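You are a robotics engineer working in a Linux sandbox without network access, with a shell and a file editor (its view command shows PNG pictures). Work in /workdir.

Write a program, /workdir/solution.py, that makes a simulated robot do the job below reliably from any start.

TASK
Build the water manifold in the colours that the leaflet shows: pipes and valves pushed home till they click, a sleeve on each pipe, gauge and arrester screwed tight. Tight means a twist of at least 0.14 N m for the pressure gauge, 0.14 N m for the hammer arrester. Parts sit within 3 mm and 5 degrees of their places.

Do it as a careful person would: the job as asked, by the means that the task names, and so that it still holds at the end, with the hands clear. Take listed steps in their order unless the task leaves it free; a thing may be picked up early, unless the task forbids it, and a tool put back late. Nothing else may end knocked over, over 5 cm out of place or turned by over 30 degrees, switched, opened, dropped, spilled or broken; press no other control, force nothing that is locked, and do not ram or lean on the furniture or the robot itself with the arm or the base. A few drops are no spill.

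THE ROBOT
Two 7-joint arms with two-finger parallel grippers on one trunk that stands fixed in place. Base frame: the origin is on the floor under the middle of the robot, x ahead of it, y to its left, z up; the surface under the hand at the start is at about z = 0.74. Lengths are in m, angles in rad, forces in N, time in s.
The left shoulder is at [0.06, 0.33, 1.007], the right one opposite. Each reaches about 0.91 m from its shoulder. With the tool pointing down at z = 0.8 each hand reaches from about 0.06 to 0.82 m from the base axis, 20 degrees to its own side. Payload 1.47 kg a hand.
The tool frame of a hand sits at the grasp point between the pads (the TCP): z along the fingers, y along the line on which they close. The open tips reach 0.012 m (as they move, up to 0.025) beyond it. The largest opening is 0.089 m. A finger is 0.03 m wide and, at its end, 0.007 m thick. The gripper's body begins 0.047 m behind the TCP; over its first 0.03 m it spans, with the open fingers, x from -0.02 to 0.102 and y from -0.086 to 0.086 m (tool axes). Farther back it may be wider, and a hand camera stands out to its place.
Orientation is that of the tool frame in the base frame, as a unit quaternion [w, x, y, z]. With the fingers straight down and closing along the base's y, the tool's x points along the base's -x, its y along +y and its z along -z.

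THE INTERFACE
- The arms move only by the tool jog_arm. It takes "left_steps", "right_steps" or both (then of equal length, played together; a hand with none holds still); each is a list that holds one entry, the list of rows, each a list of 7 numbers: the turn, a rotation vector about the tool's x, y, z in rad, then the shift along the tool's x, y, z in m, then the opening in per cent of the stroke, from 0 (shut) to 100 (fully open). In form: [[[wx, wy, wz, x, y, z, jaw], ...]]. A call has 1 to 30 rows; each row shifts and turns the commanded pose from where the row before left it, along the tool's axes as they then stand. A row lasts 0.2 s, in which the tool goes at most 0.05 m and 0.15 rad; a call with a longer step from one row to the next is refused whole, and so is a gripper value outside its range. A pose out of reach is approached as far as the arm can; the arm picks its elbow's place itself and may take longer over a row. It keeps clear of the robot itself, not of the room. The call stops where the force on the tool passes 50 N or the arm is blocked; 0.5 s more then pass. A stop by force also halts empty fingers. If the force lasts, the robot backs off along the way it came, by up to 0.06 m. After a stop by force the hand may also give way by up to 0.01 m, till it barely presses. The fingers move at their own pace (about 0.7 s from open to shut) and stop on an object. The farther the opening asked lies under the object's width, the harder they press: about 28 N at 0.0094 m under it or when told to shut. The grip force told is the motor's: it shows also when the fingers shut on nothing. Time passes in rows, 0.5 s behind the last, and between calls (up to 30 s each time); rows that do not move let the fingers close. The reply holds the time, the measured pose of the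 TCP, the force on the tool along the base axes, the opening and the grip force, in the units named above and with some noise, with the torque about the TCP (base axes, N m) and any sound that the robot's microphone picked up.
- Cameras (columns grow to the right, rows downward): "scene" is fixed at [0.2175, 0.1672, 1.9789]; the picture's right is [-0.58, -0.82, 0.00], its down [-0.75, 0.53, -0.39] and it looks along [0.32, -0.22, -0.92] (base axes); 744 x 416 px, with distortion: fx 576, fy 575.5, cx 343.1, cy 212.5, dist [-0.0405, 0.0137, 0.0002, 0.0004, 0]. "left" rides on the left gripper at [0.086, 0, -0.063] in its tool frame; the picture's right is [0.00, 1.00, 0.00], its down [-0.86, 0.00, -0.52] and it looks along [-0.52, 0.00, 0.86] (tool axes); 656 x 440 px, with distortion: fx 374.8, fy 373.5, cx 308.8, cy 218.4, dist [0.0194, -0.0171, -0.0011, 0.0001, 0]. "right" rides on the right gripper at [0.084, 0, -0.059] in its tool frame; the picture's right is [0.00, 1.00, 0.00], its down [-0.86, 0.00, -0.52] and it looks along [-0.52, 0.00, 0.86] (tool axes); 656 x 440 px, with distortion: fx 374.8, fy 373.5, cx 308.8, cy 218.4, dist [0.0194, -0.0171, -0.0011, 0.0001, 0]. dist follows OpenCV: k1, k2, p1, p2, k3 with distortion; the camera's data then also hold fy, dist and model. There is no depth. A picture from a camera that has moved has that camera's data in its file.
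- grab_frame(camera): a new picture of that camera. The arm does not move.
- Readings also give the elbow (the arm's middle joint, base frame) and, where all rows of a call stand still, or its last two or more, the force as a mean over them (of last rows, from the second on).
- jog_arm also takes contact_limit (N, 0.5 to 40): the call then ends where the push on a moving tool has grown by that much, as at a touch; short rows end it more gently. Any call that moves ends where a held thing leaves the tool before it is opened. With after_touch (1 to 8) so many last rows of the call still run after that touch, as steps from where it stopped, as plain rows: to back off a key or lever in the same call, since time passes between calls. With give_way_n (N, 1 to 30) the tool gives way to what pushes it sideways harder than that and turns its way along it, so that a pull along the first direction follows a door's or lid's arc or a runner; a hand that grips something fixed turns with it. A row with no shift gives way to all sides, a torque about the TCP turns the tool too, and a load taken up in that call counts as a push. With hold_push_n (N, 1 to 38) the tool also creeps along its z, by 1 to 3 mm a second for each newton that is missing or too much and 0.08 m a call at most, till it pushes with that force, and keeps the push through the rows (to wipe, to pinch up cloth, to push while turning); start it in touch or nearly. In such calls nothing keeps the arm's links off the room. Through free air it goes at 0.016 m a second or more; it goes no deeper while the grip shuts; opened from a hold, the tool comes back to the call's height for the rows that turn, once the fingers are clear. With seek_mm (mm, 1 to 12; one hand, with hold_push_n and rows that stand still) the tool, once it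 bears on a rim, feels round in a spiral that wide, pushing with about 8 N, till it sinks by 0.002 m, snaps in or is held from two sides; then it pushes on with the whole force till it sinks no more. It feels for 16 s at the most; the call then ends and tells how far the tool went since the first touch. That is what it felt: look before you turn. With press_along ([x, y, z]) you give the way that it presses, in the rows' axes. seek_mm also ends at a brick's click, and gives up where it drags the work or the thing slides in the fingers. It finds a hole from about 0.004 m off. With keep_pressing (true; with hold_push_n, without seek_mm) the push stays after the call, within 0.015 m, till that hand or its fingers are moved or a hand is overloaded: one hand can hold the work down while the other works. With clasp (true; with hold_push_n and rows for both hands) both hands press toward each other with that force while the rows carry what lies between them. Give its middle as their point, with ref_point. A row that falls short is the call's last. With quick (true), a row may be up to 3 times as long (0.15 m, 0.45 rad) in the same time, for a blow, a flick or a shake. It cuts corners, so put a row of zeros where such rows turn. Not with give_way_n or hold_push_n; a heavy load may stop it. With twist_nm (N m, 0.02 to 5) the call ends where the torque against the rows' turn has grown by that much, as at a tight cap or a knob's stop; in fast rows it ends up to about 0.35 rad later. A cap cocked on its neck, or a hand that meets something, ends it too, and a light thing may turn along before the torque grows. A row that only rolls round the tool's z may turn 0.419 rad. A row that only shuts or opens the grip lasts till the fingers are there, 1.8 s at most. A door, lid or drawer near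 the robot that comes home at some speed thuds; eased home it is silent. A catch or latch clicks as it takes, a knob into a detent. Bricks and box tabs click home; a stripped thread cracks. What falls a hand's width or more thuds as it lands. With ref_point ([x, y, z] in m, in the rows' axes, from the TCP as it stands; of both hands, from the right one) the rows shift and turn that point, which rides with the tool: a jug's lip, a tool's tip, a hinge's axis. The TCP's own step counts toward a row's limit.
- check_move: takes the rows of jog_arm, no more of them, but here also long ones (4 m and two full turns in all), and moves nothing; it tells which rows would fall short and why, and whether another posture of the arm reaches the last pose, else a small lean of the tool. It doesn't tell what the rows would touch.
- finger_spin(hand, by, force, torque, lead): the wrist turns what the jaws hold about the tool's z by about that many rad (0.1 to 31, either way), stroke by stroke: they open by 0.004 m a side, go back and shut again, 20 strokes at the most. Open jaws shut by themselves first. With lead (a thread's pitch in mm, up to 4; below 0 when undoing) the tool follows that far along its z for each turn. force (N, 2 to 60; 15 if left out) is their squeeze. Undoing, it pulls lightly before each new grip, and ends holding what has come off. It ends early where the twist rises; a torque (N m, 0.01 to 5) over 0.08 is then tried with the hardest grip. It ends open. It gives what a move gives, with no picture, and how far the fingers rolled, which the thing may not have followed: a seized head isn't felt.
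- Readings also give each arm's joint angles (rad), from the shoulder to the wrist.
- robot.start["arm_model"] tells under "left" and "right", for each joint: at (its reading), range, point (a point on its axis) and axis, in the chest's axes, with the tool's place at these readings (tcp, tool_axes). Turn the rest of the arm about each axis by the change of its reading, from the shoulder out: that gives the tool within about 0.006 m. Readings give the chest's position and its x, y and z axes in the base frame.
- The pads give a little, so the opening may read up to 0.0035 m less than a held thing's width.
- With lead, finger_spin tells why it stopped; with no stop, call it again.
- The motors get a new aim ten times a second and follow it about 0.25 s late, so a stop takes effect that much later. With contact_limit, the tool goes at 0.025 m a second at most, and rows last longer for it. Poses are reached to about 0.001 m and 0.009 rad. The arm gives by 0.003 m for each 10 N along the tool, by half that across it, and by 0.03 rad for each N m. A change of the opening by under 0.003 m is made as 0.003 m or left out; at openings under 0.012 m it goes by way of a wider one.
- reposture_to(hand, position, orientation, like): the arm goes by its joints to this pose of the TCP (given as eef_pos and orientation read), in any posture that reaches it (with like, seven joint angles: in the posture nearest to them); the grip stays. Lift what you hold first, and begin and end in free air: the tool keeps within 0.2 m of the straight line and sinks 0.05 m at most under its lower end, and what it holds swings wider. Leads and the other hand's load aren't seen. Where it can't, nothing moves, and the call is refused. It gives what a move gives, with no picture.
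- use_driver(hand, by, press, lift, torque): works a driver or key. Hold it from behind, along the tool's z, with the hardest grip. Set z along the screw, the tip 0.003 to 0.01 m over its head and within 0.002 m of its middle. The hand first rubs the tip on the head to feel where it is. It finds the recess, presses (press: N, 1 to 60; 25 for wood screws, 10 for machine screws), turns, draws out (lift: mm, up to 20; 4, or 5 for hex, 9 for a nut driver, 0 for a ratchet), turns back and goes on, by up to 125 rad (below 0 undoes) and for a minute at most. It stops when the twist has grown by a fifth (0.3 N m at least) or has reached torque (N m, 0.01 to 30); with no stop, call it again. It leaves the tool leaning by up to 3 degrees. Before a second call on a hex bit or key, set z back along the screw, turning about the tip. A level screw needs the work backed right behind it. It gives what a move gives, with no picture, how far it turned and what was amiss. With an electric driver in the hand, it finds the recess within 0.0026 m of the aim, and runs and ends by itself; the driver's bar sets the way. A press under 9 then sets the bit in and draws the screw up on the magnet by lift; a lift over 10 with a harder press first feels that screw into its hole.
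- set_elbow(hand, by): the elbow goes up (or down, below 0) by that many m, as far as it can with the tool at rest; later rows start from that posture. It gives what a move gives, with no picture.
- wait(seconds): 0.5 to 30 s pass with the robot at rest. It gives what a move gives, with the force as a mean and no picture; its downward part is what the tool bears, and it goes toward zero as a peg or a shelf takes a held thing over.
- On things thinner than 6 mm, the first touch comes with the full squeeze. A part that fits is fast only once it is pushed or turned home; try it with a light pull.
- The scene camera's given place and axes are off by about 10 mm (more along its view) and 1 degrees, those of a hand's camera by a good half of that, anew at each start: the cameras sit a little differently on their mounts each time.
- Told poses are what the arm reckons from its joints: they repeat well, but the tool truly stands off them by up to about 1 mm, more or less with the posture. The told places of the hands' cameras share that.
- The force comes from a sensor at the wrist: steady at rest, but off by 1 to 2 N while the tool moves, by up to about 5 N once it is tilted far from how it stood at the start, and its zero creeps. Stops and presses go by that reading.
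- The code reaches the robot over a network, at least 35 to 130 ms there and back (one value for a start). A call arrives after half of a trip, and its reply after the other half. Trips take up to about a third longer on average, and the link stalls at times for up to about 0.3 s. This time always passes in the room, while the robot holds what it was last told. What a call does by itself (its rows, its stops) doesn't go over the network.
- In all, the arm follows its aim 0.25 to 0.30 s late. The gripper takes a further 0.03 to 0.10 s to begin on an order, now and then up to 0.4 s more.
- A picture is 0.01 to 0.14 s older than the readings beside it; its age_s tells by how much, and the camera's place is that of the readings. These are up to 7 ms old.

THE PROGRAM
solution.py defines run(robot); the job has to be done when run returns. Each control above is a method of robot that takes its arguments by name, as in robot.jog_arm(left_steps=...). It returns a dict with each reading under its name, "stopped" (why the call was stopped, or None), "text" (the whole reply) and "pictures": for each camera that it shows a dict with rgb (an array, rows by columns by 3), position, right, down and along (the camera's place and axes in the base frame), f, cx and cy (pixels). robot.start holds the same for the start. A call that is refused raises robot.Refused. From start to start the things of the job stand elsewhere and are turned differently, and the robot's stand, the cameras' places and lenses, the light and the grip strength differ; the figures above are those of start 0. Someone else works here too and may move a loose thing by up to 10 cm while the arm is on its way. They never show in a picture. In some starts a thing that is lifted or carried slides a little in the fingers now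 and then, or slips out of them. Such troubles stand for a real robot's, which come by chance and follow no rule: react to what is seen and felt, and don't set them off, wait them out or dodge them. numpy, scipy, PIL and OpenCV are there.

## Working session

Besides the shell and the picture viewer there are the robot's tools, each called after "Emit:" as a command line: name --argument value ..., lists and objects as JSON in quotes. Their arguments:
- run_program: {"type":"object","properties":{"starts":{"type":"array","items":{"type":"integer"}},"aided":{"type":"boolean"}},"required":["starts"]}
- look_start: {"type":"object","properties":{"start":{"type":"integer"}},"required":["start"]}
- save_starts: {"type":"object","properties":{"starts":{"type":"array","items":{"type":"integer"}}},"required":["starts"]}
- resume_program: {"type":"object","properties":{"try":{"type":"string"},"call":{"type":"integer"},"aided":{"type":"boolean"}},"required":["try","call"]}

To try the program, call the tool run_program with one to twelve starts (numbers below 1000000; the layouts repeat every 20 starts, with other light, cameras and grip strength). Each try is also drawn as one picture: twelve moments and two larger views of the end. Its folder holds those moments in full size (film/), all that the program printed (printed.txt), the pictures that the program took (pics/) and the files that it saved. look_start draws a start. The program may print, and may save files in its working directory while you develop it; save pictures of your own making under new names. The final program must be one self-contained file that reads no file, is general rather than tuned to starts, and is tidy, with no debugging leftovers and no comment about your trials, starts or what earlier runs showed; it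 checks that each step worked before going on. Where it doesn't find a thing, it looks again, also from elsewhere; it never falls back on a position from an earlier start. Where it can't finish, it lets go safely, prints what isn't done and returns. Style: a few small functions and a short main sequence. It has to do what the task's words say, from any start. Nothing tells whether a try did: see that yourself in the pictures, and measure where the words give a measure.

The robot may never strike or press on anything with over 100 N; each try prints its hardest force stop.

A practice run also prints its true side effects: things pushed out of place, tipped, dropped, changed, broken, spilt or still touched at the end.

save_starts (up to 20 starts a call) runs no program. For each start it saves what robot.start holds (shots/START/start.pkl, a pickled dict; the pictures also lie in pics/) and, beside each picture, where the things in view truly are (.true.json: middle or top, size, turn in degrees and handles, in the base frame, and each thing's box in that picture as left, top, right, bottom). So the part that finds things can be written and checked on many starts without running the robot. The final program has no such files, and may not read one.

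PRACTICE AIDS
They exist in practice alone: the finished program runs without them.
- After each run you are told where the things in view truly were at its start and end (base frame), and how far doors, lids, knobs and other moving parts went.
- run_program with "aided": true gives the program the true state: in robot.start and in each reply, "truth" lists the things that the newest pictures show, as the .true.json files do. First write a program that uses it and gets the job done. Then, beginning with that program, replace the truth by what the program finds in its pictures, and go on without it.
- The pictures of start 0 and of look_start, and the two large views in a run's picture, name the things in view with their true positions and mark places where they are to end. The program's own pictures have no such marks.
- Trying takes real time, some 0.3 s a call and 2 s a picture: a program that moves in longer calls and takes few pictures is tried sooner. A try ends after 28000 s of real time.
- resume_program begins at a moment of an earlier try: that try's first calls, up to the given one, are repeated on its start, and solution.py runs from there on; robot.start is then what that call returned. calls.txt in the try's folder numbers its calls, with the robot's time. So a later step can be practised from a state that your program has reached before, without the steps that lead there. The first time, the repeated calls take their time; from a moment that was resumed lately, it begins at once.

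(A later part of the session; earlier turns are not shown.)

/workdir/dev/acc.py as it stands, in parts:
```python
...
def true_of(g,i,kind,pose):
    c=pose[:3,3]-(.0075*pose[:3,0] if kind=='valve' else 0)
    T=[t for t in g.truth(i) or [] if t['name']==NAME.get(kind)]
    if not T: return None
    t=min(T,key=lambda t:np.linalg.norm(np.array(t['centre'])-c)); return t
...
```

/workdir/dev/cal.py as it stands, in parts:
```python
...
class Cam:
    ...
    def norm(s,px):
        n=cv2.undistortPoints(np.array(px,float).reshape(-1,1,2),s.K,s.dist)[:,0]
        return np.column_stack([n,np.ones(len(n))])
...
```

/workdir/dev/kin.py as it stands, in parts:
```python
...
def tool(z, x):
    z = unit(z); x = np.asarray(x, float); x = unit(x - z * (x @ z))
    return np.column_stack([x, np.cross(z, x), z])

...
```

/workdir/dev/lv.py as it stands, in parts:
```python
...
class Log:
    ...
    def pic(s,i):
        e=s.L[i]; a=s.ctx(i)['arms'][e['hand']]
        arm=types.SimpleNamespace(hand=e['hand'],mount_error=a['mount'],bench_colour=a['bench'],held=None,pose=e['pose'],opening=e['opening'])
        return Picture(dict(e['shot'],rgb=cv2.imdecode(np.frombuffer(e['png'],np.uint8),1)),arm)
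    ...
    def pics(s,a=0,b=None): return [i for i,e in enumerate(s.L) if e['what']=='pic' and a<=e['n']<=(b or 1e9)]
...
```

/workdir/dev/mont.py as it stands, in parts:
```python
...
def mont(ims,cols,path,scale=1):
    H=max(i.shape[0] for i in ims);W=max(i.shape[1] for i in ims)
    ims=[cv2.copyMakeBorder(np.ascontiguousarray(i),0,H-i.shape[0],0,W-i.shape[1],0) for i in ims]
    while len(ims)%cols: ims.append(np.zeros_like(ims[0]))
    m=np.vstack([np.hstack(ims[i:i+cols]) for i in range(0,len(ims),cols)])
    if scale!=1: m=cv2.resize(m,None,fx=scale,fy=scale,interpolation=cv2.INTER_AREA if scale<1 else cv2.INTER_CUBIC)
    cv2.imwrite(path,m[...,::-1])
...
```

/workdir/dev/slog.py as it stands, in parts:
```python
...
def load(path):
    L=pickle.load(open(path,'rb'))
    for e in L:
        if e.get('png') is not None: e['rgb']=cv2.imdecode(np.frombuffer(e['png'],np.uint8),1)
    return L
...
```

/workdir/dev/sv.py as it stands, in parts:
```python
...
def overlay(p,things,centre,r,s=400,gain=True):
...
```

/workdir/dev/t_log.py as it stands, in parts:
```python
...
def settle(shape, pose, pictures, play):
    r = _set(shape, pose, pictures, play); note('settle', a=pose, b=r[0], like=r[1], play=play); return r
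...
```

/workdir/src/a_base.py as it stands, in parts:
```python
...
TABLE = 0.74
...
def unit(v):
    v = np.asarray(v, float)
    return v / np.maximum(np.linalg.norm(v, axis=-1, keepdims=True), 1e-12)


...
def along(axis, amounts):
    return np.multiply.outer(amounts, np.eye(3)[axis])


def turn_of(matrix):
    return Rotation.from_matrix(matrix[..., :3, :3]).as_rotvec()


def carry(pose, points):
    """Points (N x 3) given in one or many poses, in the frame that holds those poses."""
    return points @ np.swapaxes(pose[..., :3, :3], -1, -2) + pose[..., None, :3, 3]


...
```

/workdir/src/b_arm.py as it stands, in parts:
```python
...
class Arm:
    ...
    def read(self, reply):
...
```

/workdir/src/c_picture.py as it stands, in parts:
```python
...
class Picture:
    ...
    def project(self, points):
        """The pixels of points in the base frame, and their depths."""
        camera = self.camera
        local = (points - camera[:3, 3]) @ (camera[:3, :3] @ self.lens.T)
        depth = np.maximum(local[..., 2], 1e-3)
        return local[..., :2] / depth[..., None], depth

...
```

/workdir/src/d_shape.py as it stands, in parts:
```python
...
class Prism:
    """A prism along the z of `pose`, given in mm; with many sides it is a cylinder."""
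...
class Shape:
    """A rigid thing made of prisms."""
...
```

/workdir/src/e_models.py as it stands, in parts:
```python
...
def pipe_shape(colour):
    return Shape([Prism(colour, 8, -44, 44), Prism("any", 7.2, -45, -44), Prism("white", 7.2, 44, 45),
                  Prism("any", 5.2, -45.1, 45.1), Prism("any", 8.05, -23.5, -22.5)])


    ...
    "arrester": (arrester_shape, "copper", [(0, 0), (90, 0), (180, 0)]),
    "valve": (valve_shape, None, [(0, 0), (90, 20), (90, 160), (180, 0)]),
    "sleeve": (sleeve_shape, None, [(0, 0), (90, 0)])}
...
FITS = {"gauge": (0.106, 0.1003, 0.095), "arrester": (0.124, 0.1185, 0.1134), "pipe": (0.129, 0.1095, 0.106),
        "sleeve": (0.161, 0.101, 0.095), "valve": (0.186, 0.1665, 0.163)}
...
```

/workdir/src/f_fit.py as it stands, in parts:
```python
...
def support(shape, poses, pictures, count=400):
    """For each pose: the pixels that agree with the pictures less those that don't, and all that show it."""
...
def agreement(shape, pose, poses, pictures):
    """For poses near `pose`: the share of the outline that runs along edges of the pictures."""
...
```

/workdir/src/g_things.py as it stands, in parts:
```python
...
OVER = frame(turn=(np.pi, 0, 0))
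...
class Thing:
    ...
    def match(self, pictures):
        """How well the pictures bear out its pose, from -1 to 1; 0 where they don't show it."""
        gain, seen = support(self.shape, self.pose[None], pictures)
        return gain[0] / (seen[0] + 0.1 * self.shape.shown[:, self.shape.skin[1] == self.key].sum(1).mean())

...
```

View /workdir/tmp/m.png

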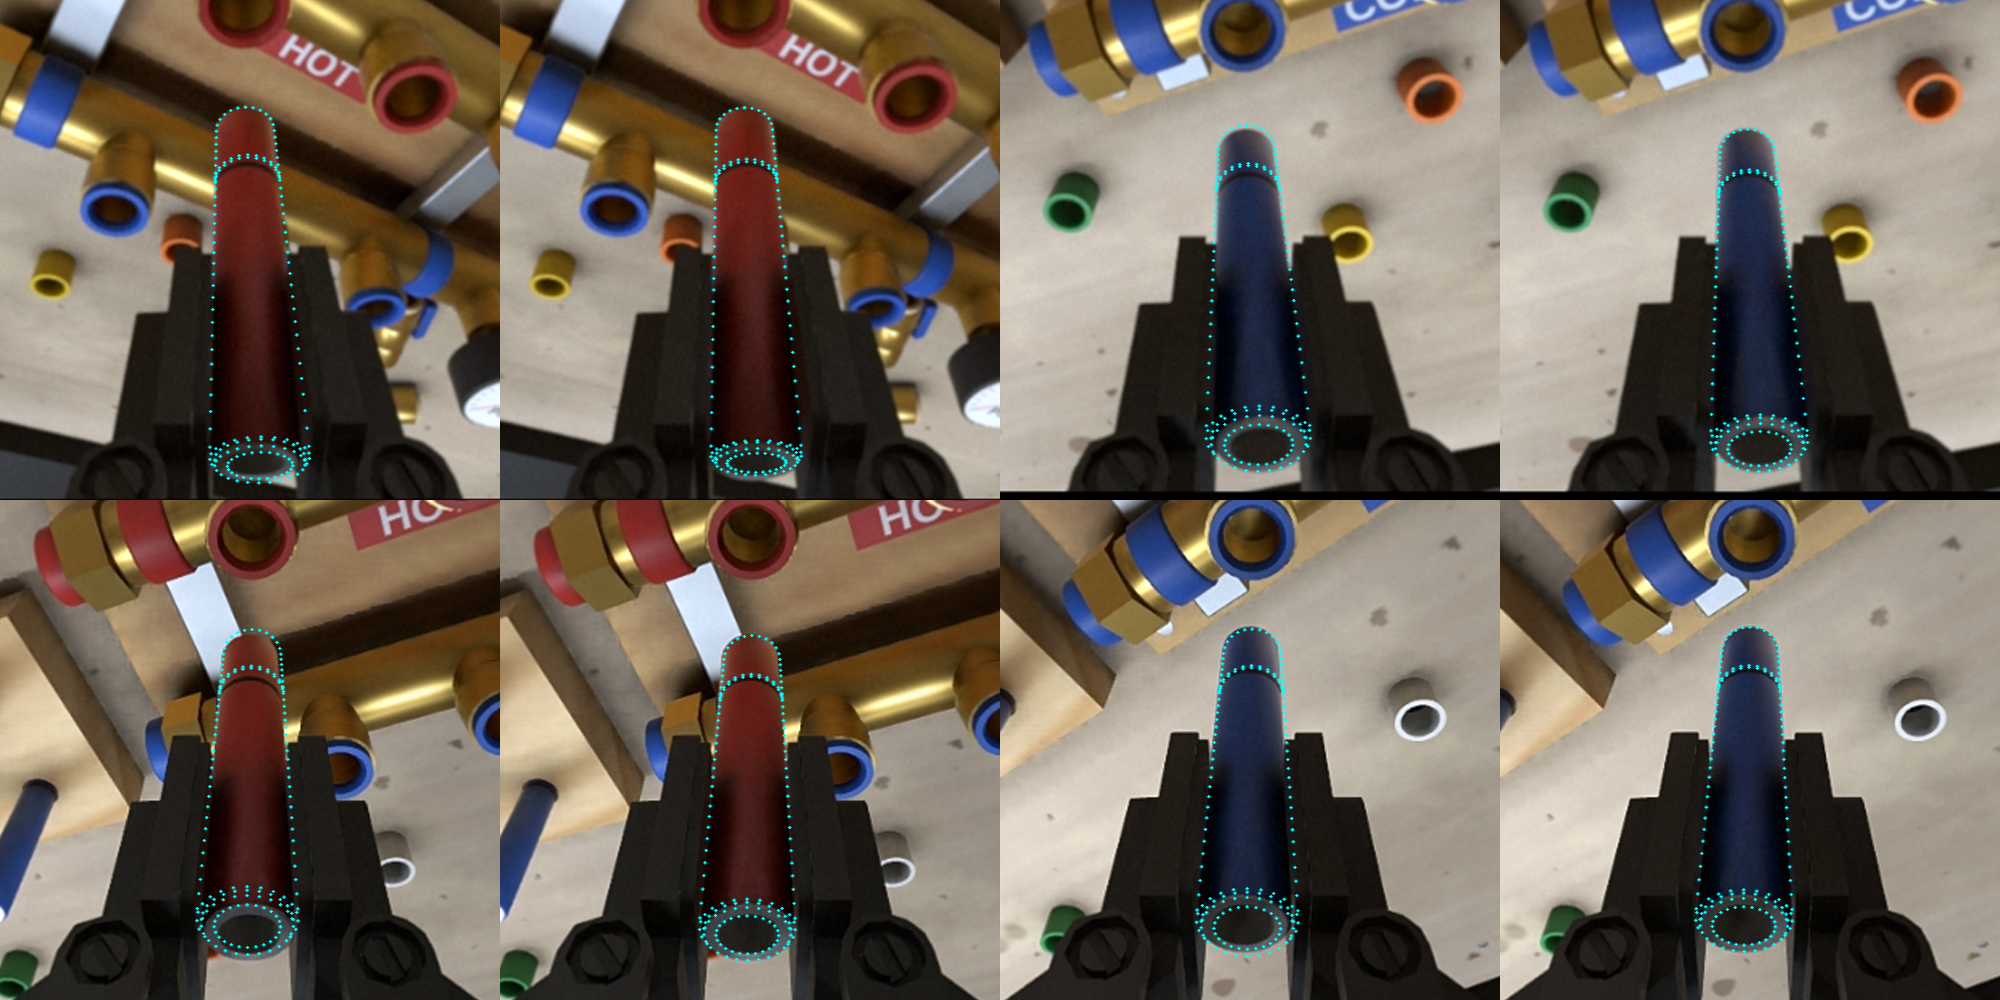

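```bash
cd /workdir/dev; export OMP_NUM_THREADS=1; cat > x.py <<'E'
from lv import *
from acc import true_of
D=[]
for k in (9,3,1,2):
    g=Log(14,k)
    for i,e in enumerate(g.L):
        if e['what']=='in' and e['name']=='measure_grip':
            h=e['args'][0]; c=e['state'][e['arms'][h]['held']]
            if c[0]!='pipe': continue
            j=next(j for j in range(i,len(g.L)) if g.L[j]['what']=='settle'); p=g.pic(max(x for x in g.pics() if x<j)); a=g.L[j]['a'].copy()
            t=true_of(g,j,'pipe',a)
            if t['tilt']>1: continue
            a[:3,3]=t['centre']; D.append((k,e['n'],p,a,c[1]))
pickle.dump(D,open('/workdir/tmp/held_pipes.pkl','wb'))
def sc(prisms,play):
    sh=Shape(prisms,grain=.002); r=[]
    for k,n,p,a,c in D:
        r.append(agreement(sh,a,a[None],[p])[0])
    return np.array(r)
# profile of brightness along the pipe's near side
for k,n,p,a,c in D:
    eye=(np.linalg.inv(a)@p.camera)[:3,3]; d=unit(eye*(1,1,0)); z=np.arange(-48,-10,.25)
    px=p.project(carry(a,d*.008+along(2,z/1000)))[0]
    v=cv2.remap(np.float32(p.rgb),np.float32(px[None]),None,1)[0].sum(1)
    m=(z>-30)&(z<-14); dd=cv2.GaussianBlur(v[None],(0,0),8)[0]-v
    print(k,n,c,'mark',z[m][dd[m].argmax()], 'lean',np.degrees(np.arctan2(p.tool[2,0],-p.tool[2,2])).round())
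E
python3 x.py
```

```text
9 163 red mark -18.25 lean -10.0
9 196 red mark -20.5 lean -0.0
9 231 red mark -19.5 lean -0.0
9 263 blue mark -17.75 lean -0.0
9 300 blue mark -19.25 lean -0.0
9 334 blue mark -19.0 lean 0.0
3 184 red mark -17.5 lean 0.0
3 219 red mark -15.25 lean 10.0
3 255 red mark -18.25 lean 10.0
3 293 blue mark -17.0 lean 0.0
3 330 blue mark -16.0 lean -0.0
3 363 blue mark -16.75 lean 0.0
1 156 red mark -17.5 lean 10.0
1 192 red mark -17.25 lean 10.0
1 229 red mark -18.0 lean 10.0
1 263 blue mark -19.25 lean 0.0
1 299 blue mark -17.0 lean -0.0
1 334 blue mark -18.5 lean 10.0
2 211 red mark -17.75 lean -0.0
2 282 red mark -17.5 lean 10.0
2 350 red mark -19.5 lean 0.0
2 386 blue mark -17.25 lean -0.0
2 423 blue mark -17.75 lean 0.0
2 459 blue mark -17.25 lean 0.0
```

```bash
cd /workdir/dev; export OMP_NUM_THREADS=1; cat > x.py <<'E'
from lv import *
D=pickle.load(open('/workdir/tmp/held_pipes.pkl','rb'))
def shape(c,mark,top=45,r=8,bot=45,ins=7.2):
    P=[Prism(c, r, -bot+1, top-1), Prism("any", ins, -bot, -bot+1), Prism("white", ins, top-1, top), Prism("any", 5.2, -bot-.1, top+.1)]
    if mark is not None: P.append(Prism("any", r+.05, mark-.5, mark+.5))
    return Shape(P)
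def test(name,**kw):
    R=[]; S={c:shape(c,**kw) for c in('red','blue')}
    for k,n,p,a,c in D:
        x,y,z=p.tool[:3,:3].T; lever=a[:3,3]-carry(p.tool,along(2,[.016]))[0]
        play=np.array([[*0.0015*x,0,0,0],[*0.0004*y,0,0,0],[*0.001*z,0,0,0],[*0.01*np.cross(y,lever),*0.01*y],np.zeros(6),np.zeros(6)])
        f=settle(S[c],a,[p],play); s=settle(S[c],a,[p],play*np.array([[3],[1],[4],[6],[3],[0]]))
        row=[]
        for q,l in(f,s):
            row+=[l,*((q-a)[:3,3]@p.tool[:3,:3]*1000)[[0,2]],((carry(q,along(2,[-.045]))-carry(a,along(2,[-.045])))[0]@unit(x*(1,1,0)))*1000,np.degrees(turn_of(q@np.linalg.inv(a))@y)]
        R.append(row)
    R=np.array(R); print(name,'mean',R.mean(0).round(2),'sd',R.std(0).round(2),'maxgain',(R[:,5]-R[:,0]).max().round(2),flush=True)
for m in (-23,-21,-20,-19,None): test(m,mark=m)
E
python3 x.py
```

```text
-23 mean [ 0.59 -1.68 -0.12 -1.55  0.14  0.67 -3.72  2.07 -2.25  1.68] sd [0.05 0.67 0.58 0.58 0.22 0.07 1.54 1.4  0.93 0.91] maxgain 0.16
-21 mean [ 0.58 -1.18 -0.33 -0.92  0.32  0.64 -3.22  1.82 -1.7   1.79] sd [0.05 0.64 0.54 0.58 0.21 0.07 1.51 1.66 1.03 1.08] maxgain 0.14
-20 mean [ 0.57 -1.24 -0.23 -1.01  0.27  0.63 -2.88  1.55 -1.5   1.65] sd [0.05 0.68 0.63 0.63 0.2  0.07 1.81 1.61 1.23 1.01] maxgain 0.18
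-19 mean [ 0.56 -1.28 -0.24 -1.05  0.27  0.62 -3.09  1.94 -1.28  2.16] sd [0.04 0.56 0.69 0.54 0.23 0.07 1.44 1.06 1.48 1.19] maxgain 0.15
None mean [ 0.57 -1.39 -0.11 -1.13  0.31  0.65 -3.56  2.02 -2.14  1.64] sd [0.05 0.63 0.64 0.6  0.19 0.07 1.53 1.56 0.94 0.89] maxgain 0.18
```

```bash
cd /workdir/dev; export OMP_NUM_THREADS=1; cat > x.py <<'E'
from lv import *
D=pickle.load(open('/workdir/tmp/held_pipes.pkl','rb'))
ims=[]
for k,n,p,a,c in D[::2]:
    im=overlay(p,[],carry(a,along(2,[.045]))[0],.013,s=330); im=np.uint8(255*(im/255.)**.5); ims.append(im)
mont(ims,6,'/workdir/tmp/m.png',1)
E
python3 x.py
```

```text
(no output)
```

View /workdir/tmp/m.png

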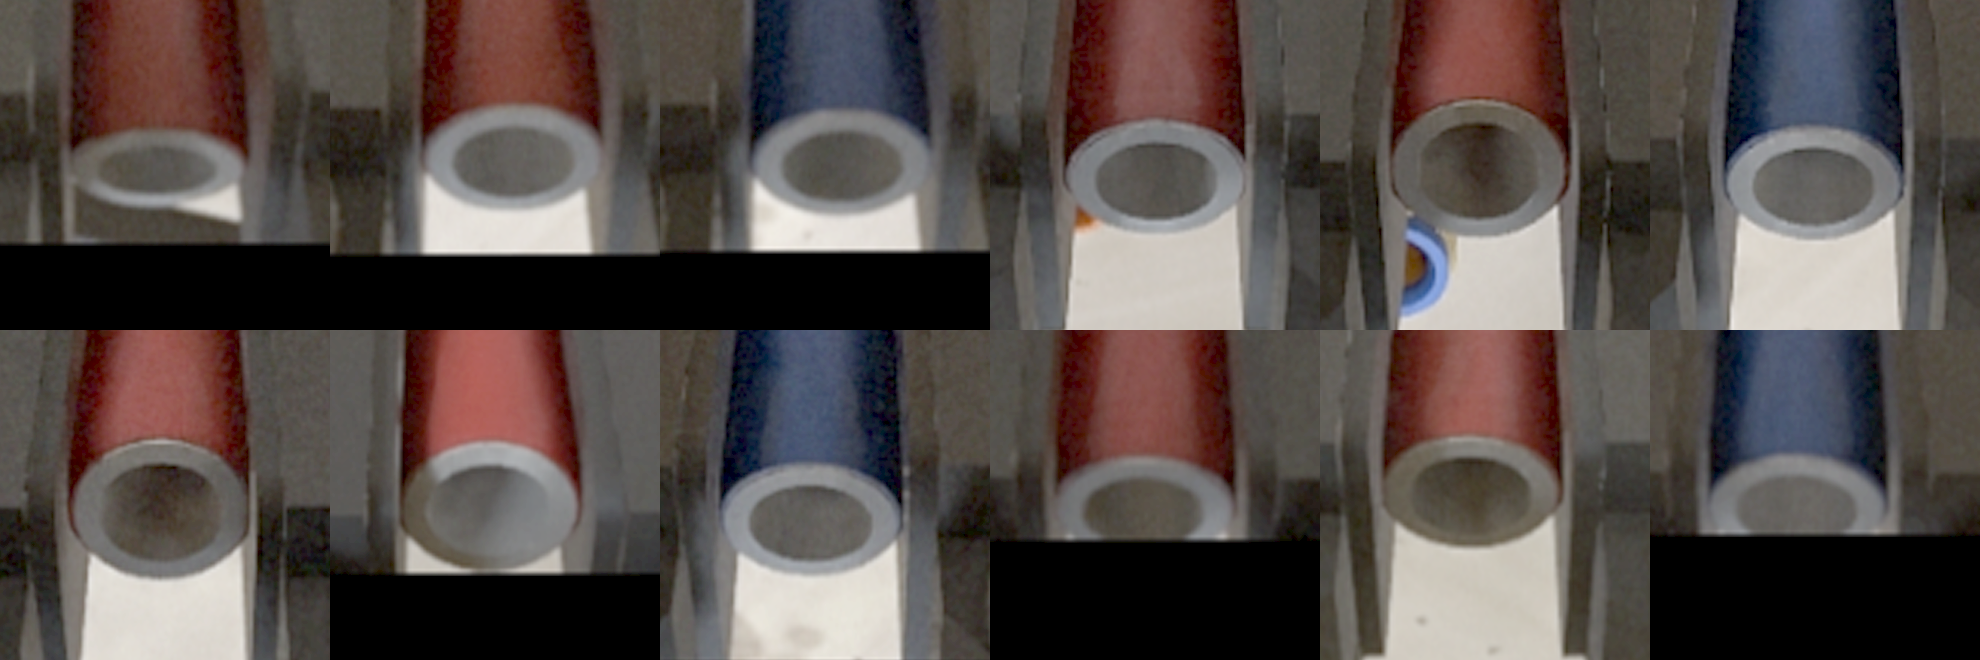

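```bash
cd /workdir/dev; export OMP_NUM_THREADS=1; cat > x.py <<'E'
from lv import *
D=pickle.load(open('/workdir/tmp/held_pipes.pkl','rb'))
def shape(c,mark=-21,sh=43,ins=7.2,hole=5,r=8,top=45):
    P=[Prism(c, r, -sh, sh,sharp=False), Prism("any", ins, -45, -sh), Prism("white", ins, top-.1, top), Prism("any", hole, -45.1, top+.1)]
    if mark is not None: P.append(Prism("any", r+.05, mark-.5, mark+.5))
    return Shape(P)
def test(**kw):
    R=[]; S={c:shape(c,**kw) for c in('red','blue')}
    for k,n,p,a,c in D:
        x,y,z=p.tool[:3,:3].T; lever=a[:3,3]-carry(p.tool,along(2,[.016]))[0]
        play=np.array([[*0.0015*x,0,0,0],[*0.0004*y,0,0,0],[*0.001*z,0,0,0],[*0.01*np.cross(y,lever),*0.01*y],np.zeros(6),np.zeros(6)])
        f=settle(S[c],a,[p],play); s=settle(S[c],a,[p],play*np.array([[3],[1],[4],[6],[3],[0]]))
        row=[]
        for q,l in(f,s):
            row+=[l,*((q-a)[:3,3]@p.tool[:3,:3]*1000)[[0,2]],((carry(q,along(2,[-.045]))-carry(a,along(2,[-.045])))[0]@unit(x*(1,1,0)))*1000,np.degrees(turn_of(q@np.linalg.inv(a))@y)]
        R.append(row)
    R=np.array(R); print(kw,'mean',R.mean(0).round(2),'sd',R.std(0).round(2),'maxgain',(R[:,5]-R[:,0]).max().round(2),flush=True)
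for kw in eval(sys.argv[1]): test(**kw)
E
python3 x.py "[{},dict(ins=7,hole=4.8),dict(ins=7,hole=4.8,r=7.8),dict(ins=7,hole=4.8,sh=41)]" > /tmp/a & python3 x.py "[dict(ins=7,hole=4.8,mark=-19),dict(ins=7,hole=4.8,mark=None),dict(ins=6.8,hole=4.7),dict(ins=7,hole=4.8,mark=-23)]"; wait; cat /tmp/a
```

```text
{'ins': 7, 'hole': 4.8, 'mark': -19} mean [ 0.72 -0.86 -0.28 -0.76  0.14  0.72 -1.63  0.58 -1.03  0.73] sd [0.05 0.54 0.45 0.53 0.25 0.05 1.22 0.9  0.8  0.77] maxgain 0.09
{'ins': 7, 'hole': 4.8, 'mark': None} mean [ 0.76 -0.9  -0.28 -0.83  0.12  0.75 -1.76  0.61 -1.17  0.72] sd [0.05 0.64 0.44 0.58 0.22 0.07 1.24 1.   0.88 0.73] maxgain 0.05
{'ins': 6.8, 'hole': 4.7} mean [ 0.76 -0.87 -0.27 -0.79  0.12  0.74 -1.1  -0.03 -0.81  0.37] sd [0.06 0.68 0.39 0.62 0.21 0.06 1.21 0.79 0.79 0.68] maxgain 0.06
{'ins': 7, 'hole': 4.8, 'mark': -23} mean [ 0.74 -1.47  0.   -1.55 -0.09  0.74 -2.27  0.85 -1.79  0.61] sd [0.05 0.71 0.41 0.69 0.18 0.06 1.02 0.85 0.81 0.77] maxgain 0.09
{} mean [ 0.72 -0.93 -0.23 -0.79  0.18  0.74 -1.92  0.82 -1.18  0.88] sd [0.05 0.64 0.46 0.6  0.25 0.05 1.24 1.05 0.79 0.76] maxgain 0.07
{'ins': 7, 'hole': 4.8} mean [ 0.75 -0.86 -0.27 -0.78  0.12  0.75 -1.76  0.66 -1.11  0.78] sd [0.06 0.61 0.38 0.57 0.24 0.06 1.24 1.03 0.78 0.78] maxgain 0.09
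{'ins': 7, 'hole': 4.8, 'r': 7.8} mean [ 0.75 -0.63 -0.38 -0.49  0.2   0.75 -1.33  0.33 -0.74  0.73] sd [0.06 0.65 0.41 0.6  0.23 0.05 1.3  0.94 0.83 0.77] maxgain 0.08
{'ins': 7, 'hole': 4.8, 'sh': 41} mean [ 0.75 -0.77 -0.27 -0.59  0.26  0.75 -1.35  0.44 -0.65  0.88] sd [0.06 0.6  0.42 0.55 0.22 0.05 0.98 0.88 0.65 0.74] maxgain 0.06
```

```bash
cd /workdir/dev; export OMP_NUM_THREADS=1; python3 lv.py 14 2 272 300 | cut -c1-250; for k in 1 2 3 9; do python3 lv.py 14 $k | grep -E "REFUSED|EXC work" | cut -c1-220; echo; done
```

```text
272 670s l jog 1r [0. 0. 0.]  [587.2 228.2 888.8] y175 l10 F [ 0.  0. -1.] o88.8 
273   PIC 518
273     settle 0.79 [-0.5  0.4  0. ]
273    confirm 0.0005185914282577198
274 673s l jog 5r [-0.5 -0.3 -0.1]  [587.2 228.3 888.7] y175 l10 F [ 1.  0. -1.] o32.0 
275 676s l jog 13r [-10.4   0.   59.1] {'contact_limit': 4} [587.1 228.4 829.8] y175 l10 F [ 1.  0. -1.] o32.0 
276 677s l jog 1r [0. 0. 0.]  [586.9 228.5 829.6] y175 l10 F [ 0.  0. -1.] o15.8 
277 679s l jog 4r [  8.8   0.2 -50. ]  [586.8 228.2 880.8] y175 l10 F [ 0.  0. -1.] o15.8 
278 681s l rep   [ 658.9   85.5 1048.6] y155 l15 F [ 0.  0. -1.] o15.8 
279 682s l rep   [ 661.3  -66.8 1000.1] y135 l13 F [ 1.  0. -1.] o15.8 
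280 684s l rep   [660.9 -67.1 922.3] y135 l10 F [ 0.  0. -1.] o15.8 
281 686s l jog 1r [0. 0. 0.]  [661.  -67.1 921.1] y135 l10 F [ 0.  0. -1.] o15.8 
282   PIC 534
282     settle 0.50 [-0.6  0.5 -0.1]
282     settle 0.68 [-2.9  3.6 -5.2]
282     settle 0.66 [0.5 1.3 0. ]
283 688s l rep   [668.  -79.4 997.7] y135 l12 F [ 0.  0. -1.] o15.8 
284 689s l rep   [674.6 -83.4 921.1] y135 l8 F [0. 0. 0.] o15.8 
285 690s l jog 4r [13.9 -3.   6.8] {'contact_limit': 4} [674.5 -83.8 919.5] y135 l8 F [ 0.  0. -1.] o15.8 
286 708s l jog 3r [0. 0. 0.] {'hold_push_n': 8, 'seek_mm': 4} [674.4 -83.5 906.1] y134 l8 F [0. 0. 8.] o15.5 the left tool went since the first touch: [0.0, 0.0, -0.0007]
286   EXC work_on Setback('it does not go into its socket')
287 709s l jog 2r [  3.1  -0.1 -19.8]  [673.2 -83.  918.5] y135 l9 F [ 1.  0. -1.] o15.5 
288 711s l rep   [ 581.7  -30.5 1071.6] y119 l13 F [ 0. -0. -1.] o15.5 
289 713s l rep   [434.7  71.9 891.4] y105 l7 F [ 0.  0. -1.] o15.5 
290 714s l jog 1r [0. 0. 0.]  [435.2  71.5 891.6] y105 l7 F [ 0.  0. -0.] o15.5 
291   PIC 555
291     settle 0.80 [0.1 0.9 0.1]
291     settle 0.80 [-0.3  2.1 -1.4]
292 718s l jog 12r [-6.4  0.4 58.8] {'contact_limit': 4} [435.6  69.8 832.7] y105 l7 F [ 0.  0. -1.] o15.5 
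293 721s l jog 16r [-2.2  0.  17.9] {'contact_limit': 3} [435.9  69.4 821.6] y105 l7 F [ 0.  0. -0.] o15.5 stopped in row 13 (left hand): the force on the tool changed by as much as was asked; the commanded pose now lies on the row's line, as far alo
294 722s l jog 1r [0. 0. 0.]  [435.9  69.4 821.6] y105 l7 F [ 0.  0. -0.] o25.7 
295 724s l jog 4r [  7.3  -0.1 -59.6]  [435.4  70.3 881.7] y105 l7 F [ 0.  0. -1.] o25.1 
296 725s l jog 1r [0. 0. 0.]  [435.4  70.2 881.7] y105 l7 F [ 0.  0. -1.] o88.8 
297 726s r jog 1r [ 0.8 -0.4 -0.4]  [ 331.6 -479.5 1101.5] y180 l17 F [ 1. -0. -1.] o0.0 
298 728s l rep   [456.7 220.1 989.8] y154 l14 F [ 0.  0. -0.] o88.8 
299 729s l rep   [ 406.   361.8 1065.6] y-156 l25 F [ 1.  0. -1.] o88.8 
300 730s l jog 1r [0. 0. 0.]  [ 405.7  361.3 1066.7] y-156 l25 F [ 0.  0. -1.] o88.8 
514   EXC work_on Setback('it sits badly in the fingers')
655   EXC work_on Setback('it slipped out of the fingers')
823   EXC work_on Setback('it slipped out of the fingers')
884   EXC work_on Setback('it slipped out of the fingers')
1015   EXC work_on Setback('it slipped out of the fingers')
1075 REFUSED it found no way there; nothing moved
1075   EXC work_on Setback('the robot refused: it found no way there; nothing moved')
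1079 REFUSED it found no way there; nothing moved
1082 REFUSED it found no way there; nothing moved
1085 REFUSED it found no way there; nothing moved
1088 REFUSED it found no way there; nothing moved
1091 REFUSED it found no way there; nothing moved
1094 REFUSED it found no way there; nothing moved
1097 REFUSED it found no way there; nothing moved
1100 REFUSED it found no way there; nothing moved
1103 REFUSED it found no way there; nothing moved
1106 REFUSED it found no way there; nothing moved
1109 REFUSED it found no way there; nothing moved
1112 REFUSED it found no way there; nothing moved
1115 REFUSED it found no way there; nothing moved
1118 REFUSED it found no way there; nothing moved
1121 REFUSED it found no way there; nothing moved
1124 REFUSED it found no way there; nothing moved
1127 REFUSED it found no way there; nothing moved

286   EXC work_on Setback('it does not go into its socket')
814 REFUSED it found no way there; nothing moved
814   EXC work_on Setback('the robot refused: it found no way there; nothing moved')
910   EXC work_on Setback('it does not go into its socket')
987   EXC work_on Setback('it is not where it was')
1047 REFUSED it found no way there; nothing moved
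1047   EXC work_on Setback('the robot refused: it found no way there; nothing moved')

387   EXC work_on Setback('it is not where it was')
814   EXC work_on Setback('it does not go into its socket')
927   EXC work_on Setback('it slipped out of the fingers')
990   EXC work_on Setback('it slipped out of the fingers')
1080   EXC work_on Setback('it does not go into its socket')
1153   EXC work_on Setback('it does not go into its socket')
```

```bash
cd /workdir; python3 - <<'E'
import re
p='src/e_models.py'; s=open(p).read()
s=s.replace('''    return Shape([Prism(colour, 8, -44, 44), Prism("any", 7.2, -45, -44), Prism("white", 7.2, 44, 45),
                  Prism("any", 5.2, -45.1, 45.1), Prism("any", 8.05, -23.5, -22.5)])''',
'''    return Shape([Prism(colour, 8, -41.5, 41.5, sharp=False), Prism("any", 6.9, -45, -41.5), Prism("white", 6.9, 44.9, 45),
                  Prism("any", 4.7, -45.1, 45.1), Prism("any", 8.05, -21.5, -20.5)])''')
s=s.replace('(90, 20), (90, 160)','(90, 24), (90, 156)')
open(p,'w').write(s)
E
cd dev; export OMP_NUM_THREADS=1; cat > x.py <<'E'
from lv import *
from acc import true_of
for k in eval(sys.argv[1]):
    g=Log(14,k)
    for i,e in enumerate(g.L):
        if e['what']=='in' and e['name'] in('confirm','measure_grip'):
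            j=next(j for j in range(i+1,len(g.L)) if g.L[j]['what'] in('out','exc') and g.L[j]['name']==e['name']); o=g.L[j]; h=e['args'][0]
            S=[x for x in g.L[i:j] if x['what']=='settle']
            c=e['args'][1].split()[::-1] if e['name']=='confirm' else e['state'][e['arms'][h]['held']][:2]
            if c[0]!='valve' or S[0]['like']<.42: continue
            p=g.pic(max(x for x in g.pics() if x<j)); b=S[0]['b']
            t=true_of(g,j,'valve',b)
            if t and np.linalg.norm(np.array(t['centre'])-b[:3,3])>.02: t=None
            sh=Shape([Prism(c[1],6,34,35.3),Prism('any',13.5,-35,35)],grain=.002)
            a,s=support(sh,np.array([b,b@OVER]),[p])
            print(k,S[0]['n'],e['name'][:4],c[1],'up' if b[2,2]>.9 else 'down' if b[2,2]<-.9 else 'lying','%.0f/%.0f %.0f/%.0f'%(a[0],s[0],a[1],s[1]),'=> %.2f'%((a[0]-a[1])/(s.sum()+40)),t and t['tilt'])
E
python3 x.py "[1,2]" > /tmp/a & python3 x.py "[3,9]" > /tmp/b; wait; cat /tmp/a /tmp/b | paste - - - | column -t -s$'\t'
```

```text
bash: column: command not found
```

```bash
cat /tmp/a /tmp/b | awk '{printf "%-58s%s", $0, (NR%3?"|":"\n")}'
```

```text
1 62 conf blue lying 0/0 0/0 => 0.00 90                   |1 70 meas blue lying 0/0 0/0 => 0.00 90                   |1 77 conf blue lying 0/0 0/0 => 0.00 90                   
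1 482 conf red lying 0/0 0/0 => 0.00 None                 |1 500 conf red up 452/452 0/0 => 0.92 None                |1 506 conf red up 680/680 0/0 => 0.94 None                
1 575 conf red up 678/678 0/0 => 0.94 None                |1 583 meas red up -247/1538 0/0 => -0.16 None             |1 592 conf red up 664/664 0/0 => 0.94 None                
1 595 conf red up 685/685 0/0 => 0.94 None                |1 603 meas red up 1472/1489 0/0 => 0.96 None              |1 612 conf red up 646/646 0/0 => 0.94 None                
1 630 conf red lying 181/193 0/0 => 0.78 None             |1 638 meas red lying 738/738 0/0 => 0.95 None             |1 645 conf red lying 183/183 0/0 => 0.82 None             
1 651 conf red lying 0/0 0/0 => 0.00 None                 |1 710 conf red lying 0/0 0/0 => 0.00 None                 |1 725 conf red up 292/292 0/0 => 0.88 None                
1 731 conf red up 648/648 0/0 => 0.94 None                |1 739 meas red up 129/1110 0/0 => 0.11 None               |1 749 conf red up 619/619 0/0 => 0.94 None                
1 766 conf red lying 0/0 0/0 => 0.00 90                   |1 774 meas red up 0/0 0/0 => 0.00 1                       |1 781 conf red up 127/127 0/0 => 0.76 0                   
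1 785 conf red up 644/644 0/0 => 0.94 0                   |1 793 meas red up 404/1131 0/0 => 0.34 0                  |1 802 conf red up 617/617 0/0 => 0.94 0                   
1 817 conf blue lying 1007/1007 0/0 => 0.96 90            |1 879 conf blue down 0/0 -440/440 => 0.92 180             |1 936 conf blue lying 0/0 0/0 => 0.00 90                  
1 945 meas blue up 0/0 0/0 => 0.00 1                      |1 952 conf blue up 340/340 0/0 => 0.89 0                  |1 956 conf blue up 678/678 0/0 => 0.94 0                  
1 964 meas blue up 1516/1516 0/0 => 0.97 1                |1 973 conf blue up 636/636 0/0 => 0.94 0                  |1 990 conf blue lying 816/816 0/0 => 0.95 90              
1 998 meas blue up 2194/2194 0/0 => 0.98 0                |1 1005 conf blue up 946/946 0/0 => 0.96 0                 |1 1010 conf blue up 633/633 0/0 => 0.94 0                 
1 1070 conf blue lying 0/0 -618/618 => 0.94 143           |2 604 conf red lying 846/846 0/0 => 0.95 None             |2 614 meas red up 2007/2007 0/0 => 0.98 None              
2 621 conf red up 875/875 0/0 => 0.96 None                |2 627 conf red up 624/624 0/0 => 0.94 None                |2 635 meas red up -741/1038 0/0 => -0.69 None             
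2 644 conf red up 622/622 0/0 => 0.94 None                |2 662 conf red lying 849/849 0/0 => 0.96 None             |2 674 meas red up 2024/2024 0/0 => 0.98 None              
2 681 conf red up 883/883 0/0 => 0.96 None                |2 688 conf red up 666/666 0/0 => 0.94 None                |2 696 meas red up -460/1453 0/0 => -0.31 None             
2 706 conf red up 640/640 0/0 => 0.94 None                |2 725 conf red lying 0/0 0/0 => 0.00 90                   |2 734 meas red lying 0/0 0/0 => 0.00 90                   
2 741 conf red lying 0/0 0/0 => 0.00 90                   |2 747 conf red lying 860/860 0/0 => 0.96 90               |2 758 meas red up 2070/2070 0/0 => 0.98 0                 
2 765 conf red up 882/882 0/0 => 0.96 0                   |2 770 conf red up 621/621 0/0 => 0.94 0                   |2 779 meas red up 1111/1111 0/0 => 0.97 2                 
2 788 conf red up 613/613 0/0 => 0.94 0                   |2 807 conf blue lying -844/844 0/0 => -0.95 90            |2 821 meas blue lying -2067/2067 0/0 => -0.98 90          
2 872 conf blue lying -858/858 0/0 => -0.96 90            |2 883 meas blue up -2074/2074 0/0 => -0.98 180            |2 890 conf blue up -878/878 0/0 => -0.96 180              
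2 896 conf blue up -674/674 0/0 => -0.94 180              |2 906 meas blue up -1494/1494 0/0 => -0.97 180            |2 915 meas blue up -1451/1451 0/0 => -0.97 180            
2 970 conf blue down 0/0 -543/543 => 0.93 180             |2 980 meas blue lying 0/0 0/0 => 0.00 90                  |2 1040 conf blue lying 755/755 0/0 => 0.95 90             
2 1053 meas blue lying 1656/1656 0/0 => 0.98 90           |2 1107 conf blue lying 648/648 0/0 => 0.94 90             |2 1115 meas blue up 1277/1277 0/0 => 0.97 2               
2 1122 conf blue up 620/620 0/0 => 0.94 0                 |2 1126 conf blue up 653/653 0/0 => 0.94 0                 |2 1134 meas blue up 1408/1408 0/0 => 0.97 0               
2 1143 conf blue up 618/618 0/0 => 0.94 0                 |2 1160 conf blue lying 851/851 0/0 => 0.96 90             |2 1169 meas blue up 2047/2047 0/0 => 0.98 0               
2 1176 conf blue up 883/883 0/0 => 0.96 0                 |2 1182 conf blue up 624/624 0/0 => 0.94 0                 |2 1190 meas blue up 1116/1116 0/0 => 0.97 1               
2 1199 conf blue up 609/609 0/0 => 0.94 0                 |2 1205 conf blue up 614/614 0/0 => 0.94 0                 |2 1212 meas blue up 1124/1124 0/0 => 0.97 0               
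2 1221 conf blue up 598/598 0/0 => 0.94 0                 |2 1236 conf blue lying 0/0 0/0 => 0.00 90                 |2 1244 meas blue up 0/0 0/0 => 0.00 0                     
2 1251 conf blue up 229/229 0/0 => 0.85 0                 |2 1255 conf blue up 619/619 0/0 => 0.94 0                 |2 1263 meas blue up 1123/1123 0/0 => 0.97 1               
2 1272 conf blue up 594/594 0/0 => 0.94 0                 |3 556 conf red lying 0/0 -276/276 => 0.87 None            |3 565 meas red lying 0/0 -963/963 => 0.96 None            
3 572 conf red lying 0/0 -274/274 => 0.87 None            |3 576 conf red lying 0/0 0/0 => 0.00 None                 |3 586 meas red up 0/0 0/0 => 0.00 None                    
3 593 conf red up 134/134 0/0 => 0.77 None                |3 599 conf red up 588/588 0/0 => 0.94 None                |3 609 meas red up 776/776 0/0 => 0.95 None                
3 618 conf red up 575/575 0/0 => 0.93 None                |3 636 conf red lying 836/836 0/0 => 0.95 None             |3 646 meas red up 2079/2079 0/0 => 0.98 None              
3 653 conf red up 888/888 0/0 => 0.96 None                |3 660 conf red up 651/651 0/0 => 0.94 None                |3 668 meas red up -150/1445 0/0 => -0.10 None             
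3 678 conf red up 626/626 0/0 => 0.94 None                |3 698 conf red lying 0/0 0/0 => 0.00 90                   |3 709 meas red up 0/0 0/0 => 0.00 0                       
3 716 conf red up 124/136 0/0 => 0.70 0                   |3 720 conf red up 561/561 0/0 => 0.93 0                   |3 731 meas red up 982/1001 0/0 => 0.94 1                  
3 740 conf red up 558/558 0/0 => 0.93 0                   |3 745 conf red up 498/498 0/0 => 0.93 0                   |3 753 meas red up 252/875 0/0 => 0.28 0                   
3 763 conf red up 496/496 0/0 => 0.93 0                   |3 782 conf blue lying -851/851 0/0 => -0.96 90            |3 790 meas blue up -2039/2039 0/0 => -0.98 179            
3 797 conf blue up -872/872 0/0 => -0.96 180              |3 802 conf blue up -637/637 0/0 => -0.94 180              |3 810 meas blue up -1166/1166 0/0 => -0.97 180            
3 819 meas blue up -1160/1160 0/0 => -0.97 179            |3 878 conf blue down 0/0 -339/339 => 0.89 180             |3 888 meas blue lying 0/0 0/0 => 0.00 90                  
3 895 conf blue lying 0/0 0/0 => 0.00 90                  |3 902 conf blue lying 0/0 0/0 => 0.00 90                  |3 911 meas blue up 0/0 0/0 => 0.00 0                      
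3 918 conf blue up 441/441 0/0 => 0.92 0                  |3 922 conf blue up 637/637 0/0 => 0.94 0                  |3 983 conf blue lying 844/844 0/0 => 0.95 90              
3 1045 conf blue lying -849/849 0/0 => -0.95 90           |3 1055 meas blue up -2063/2063 0/0 => -0.98 180           |3 1062 conf blue up -857/857 0/0 => -0.96 180             
3 1066 conf blue up -522/522 0/0 => -0.93 180             |3 1076 meas blue up -661/661 0/0 => -0.94 179             |3 1086 meas blue up -651/651 0/0 => -0.94 179             
3 1142 conf blue up -584/584 0/0 => -0.94 180             |3 1149 meas blue up -1010/1010 0/0 => -0.96 179           |3 1159 meas blue up -1003/1003 0/0 => -0.96 180           
9 67 conf red lying 0/0 0/0 => 0.00 90                    |9 75 meas red lying 0/0 0/0 => 0.00 None                  |9 82 conf red lying 0/0 0/0 => 0.00 None                  
9 478 conf red lying 1083/1083 0/0 => 0.96 90             |9 496 conf red up 1191/1191 0/0 => 0.97 0                 |9 502 conf red up 666/666 0/0 => 0.94 0                   
9 510 meas red up -188/1248 0/0 => -0.15 None             |9 520 conf red up 647/647 0/0 => 0.94 None                |9 523 conf red up 687/687 0/0 => 0.94 None                
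9 531 meas red up -1007/1268 0/0 => -0.77 None            |9 541 conf red up 663/663 0/0 => 0.94 None                |9 558 conf red lying 0/0 0/0 => 0.00 90                   
9 568 meas red up 0/0 0/0 => 0.00 0                       |9 575 conf red up 79/187 0/0 => 0.35 0                    |9 579 conf red up 697/697 0/0 => 0.95 0                   
9 587 meas red up -349/1261 0/0 => -0.27 0                |9 597 conf red up 659/659 0/0 => 0.94 0                   |9 614 conf red lying 0/0 0/0 => 0.00 None                 
9 624 meas red up 0/0 0/0 => 0.00 None                    |9 631 conf red up 117/241 0/0 => 0.42 None                |9 638 conf red up 647/647 0/0 => 0.94 None                
9 646 meas red up 512/813 0/0 => 0.60 None                |9 655 conf red up 607/607 0/0 => 0.94 None                |9 672 conf blue lying 0/0 0/0 => 0.00 90                  
9 682 meas blue up 0/0 0/0 => 0.00 1                      |9 689 conf blue up 183/229 0/0 => 0.68 0                  |9 696 conf blue up 675/675 0/0 => 0.94 0                  
9 706 meas blue up 1227/1227 0/0 => 0.97 1                |9 715 conf blue up 657/657 0/0 => 0.94 0                  |9 732 conf blue lying 1093/1093 0/0 => 0.96 90            
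9 743 meas blue up 3429/3429 0/0 => 0.99 0                |9 750 conf blue up 1207/1207 0/0 => 0.97 0                |9 757 conf blue up 675/675 0/0 => 0.94 0                  
9 765 meas blue up 1252/1252 0/0 => 0.97 0                |9 774 conf blue up 653/653 0/0 => 0.94 0                  |9 777 conf blue up 690/690 0/0 => 0.95 0                  
9 784 meas blue up 1261/1261 0/0 => 0.97 0                |9 793 conf blue up 657/657 0/0 => 0.94 0                  |9 796 conf blue up 692/692 0/0 => 0.95 0                  
9 803 meas blue up 1268/1268 0/0 => 0.97 0                |9 812 conf blue up 666/666 0/0 => 0.94 0                  |9 815 conf blue up 685/685 0/0 => 0.94 0                  
9 823 meas blue up 1276/1276 0/0 => 0.97 0                |9 832 conf blue up 666/666 0/0 => 0.94 0                  |9 849 conf blue lying 1075/1075 0/0 => 0.96 90            
9 859 meas blue up 3340/3340 0/0 => 0.99 0                |9 866 conf blue up 1194/1194 0/0 => 0.97 0                |9 870 conf blue up 765/765 0/0 => 0.95 0                  
9 879 meas blue up 1486/1486 0/0 => 0.97 1                |9 888 conf blue up 741/741 0/0 => 0.95 0                  |9 895 conf blue up 650/650 0/0 => 0.94 0                  
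9 902 meas blue up 1278/1278 0/0 => 0.97 0                |9 911 conf blue up 700/700 0/0 => 0.95 0                  |
```

```bash
cd /workdir/dev; export OMP_NUM_THREADS=1; cat > x.py <<'E'
from lv import *
for k in (1,2,3,9):
    g=Log(14,k)
    for i,e in enumerate(g.L):
        if e['what']=='in' and e['name']=='screw_tight':
            j=next(j for j in range(i+1,len(g.L)) if g.L[j]['what'] in('out','exc') and g.L[j]['name']==e['name']); o=g.L[j]; h=e['args'][0]
            z=[(x['arms'][h]['pose']@np.linalg.inv(x['arms'][h]['grip']))[2,3]-TABLE for x in (e,o)]
            print(k,e['state'][e['arms'][h]['held']][0],np.round(z,4),[' | '.join(l for l in c['rep']['text'].split('\n') if not re.match(r'(time|left_|right_|chest|picture|stops so|stopped: None)',l))[:330] for c in g.L[i:j] if c['what']=='call'])
    o=[]
    for i,e in enumerate(g.L):
        if e['what']=='in' and e['name']=='insert':
            j=next(j for j in range(i+1,len(g.L)) if g.L[j]['what'] in('out','exc') and g.L[j]['name']=='insert'); h=e['args'][0]['arm']
            C=[c for c in g.L[i:j] if c['what']=='call' and c['name']=='jog_arm']; kind=e['state'][e['arms'][h]['held']][0]
            F=C[-1]['rep'][h+'_wrist_force']; x=g.L[j]; z=(x['arms'][h]['pose']@np.linalg.inv(x['arms'][h]['grip']))[2,3]-TABLE-FITS[kind][1]
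            o.append(kind[0]+'S'*any('seek_mm' in c['args'] for c in C)+'X'*(g.L[j]['what']=='exc')+'(%.0f,%.0f|%.1f)'%(np.hypot(*F[:2]),F[2],z*1000))
    print('   ',*o)
    o=[]
    for i,e in enumerate(g.L):
        if e['what']=='in' and e['name']=='press_home':
            j=next(j for j in range(i+1,len(g.L)) if g.L[j]['what'] in('out','exc') and g.L[j]['name']=='press_home'); h=e['args'][0]
            F=np.array([c['rep'][h+'_wrist_force'] for c in g.L[i:j] if c['what']=='call']); o.append('%.0f/%.0f'%(F[:,2].max(),np.hypot(F[:,0],F[:,1]).max()))
    print('   press',*o)
E
python3 x.py
```

```text
1 gauge [0.101 0.099] ['fingers rolled: 18.85 | strokes: 7', 'fingers rolled: 6.004 | strokes: 5 | stopped: the twist at the wrist rose to the torque asked for']
1 arrester [0.117 0.113] ['fingers rolled: 18.675 | strokes: 7', 'fingers rolled: 6.336 | strokes: 5 | stopped: the twist at the wrist rose to the torque asked for']Traceback (most recent call last):
  File "/workdir/dev/x.py", line 14, in <module>
    F=C[-1]['rep'][h+'_wrist_force']; x=g.L[j]; z=(x['arms'][h]['pose']@np.linalg.inv(x['arms'][h]['grip']))[2,3]-TABLE-FITS[kind][1]
      ~^^^^
IndexError: list index out of range
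```

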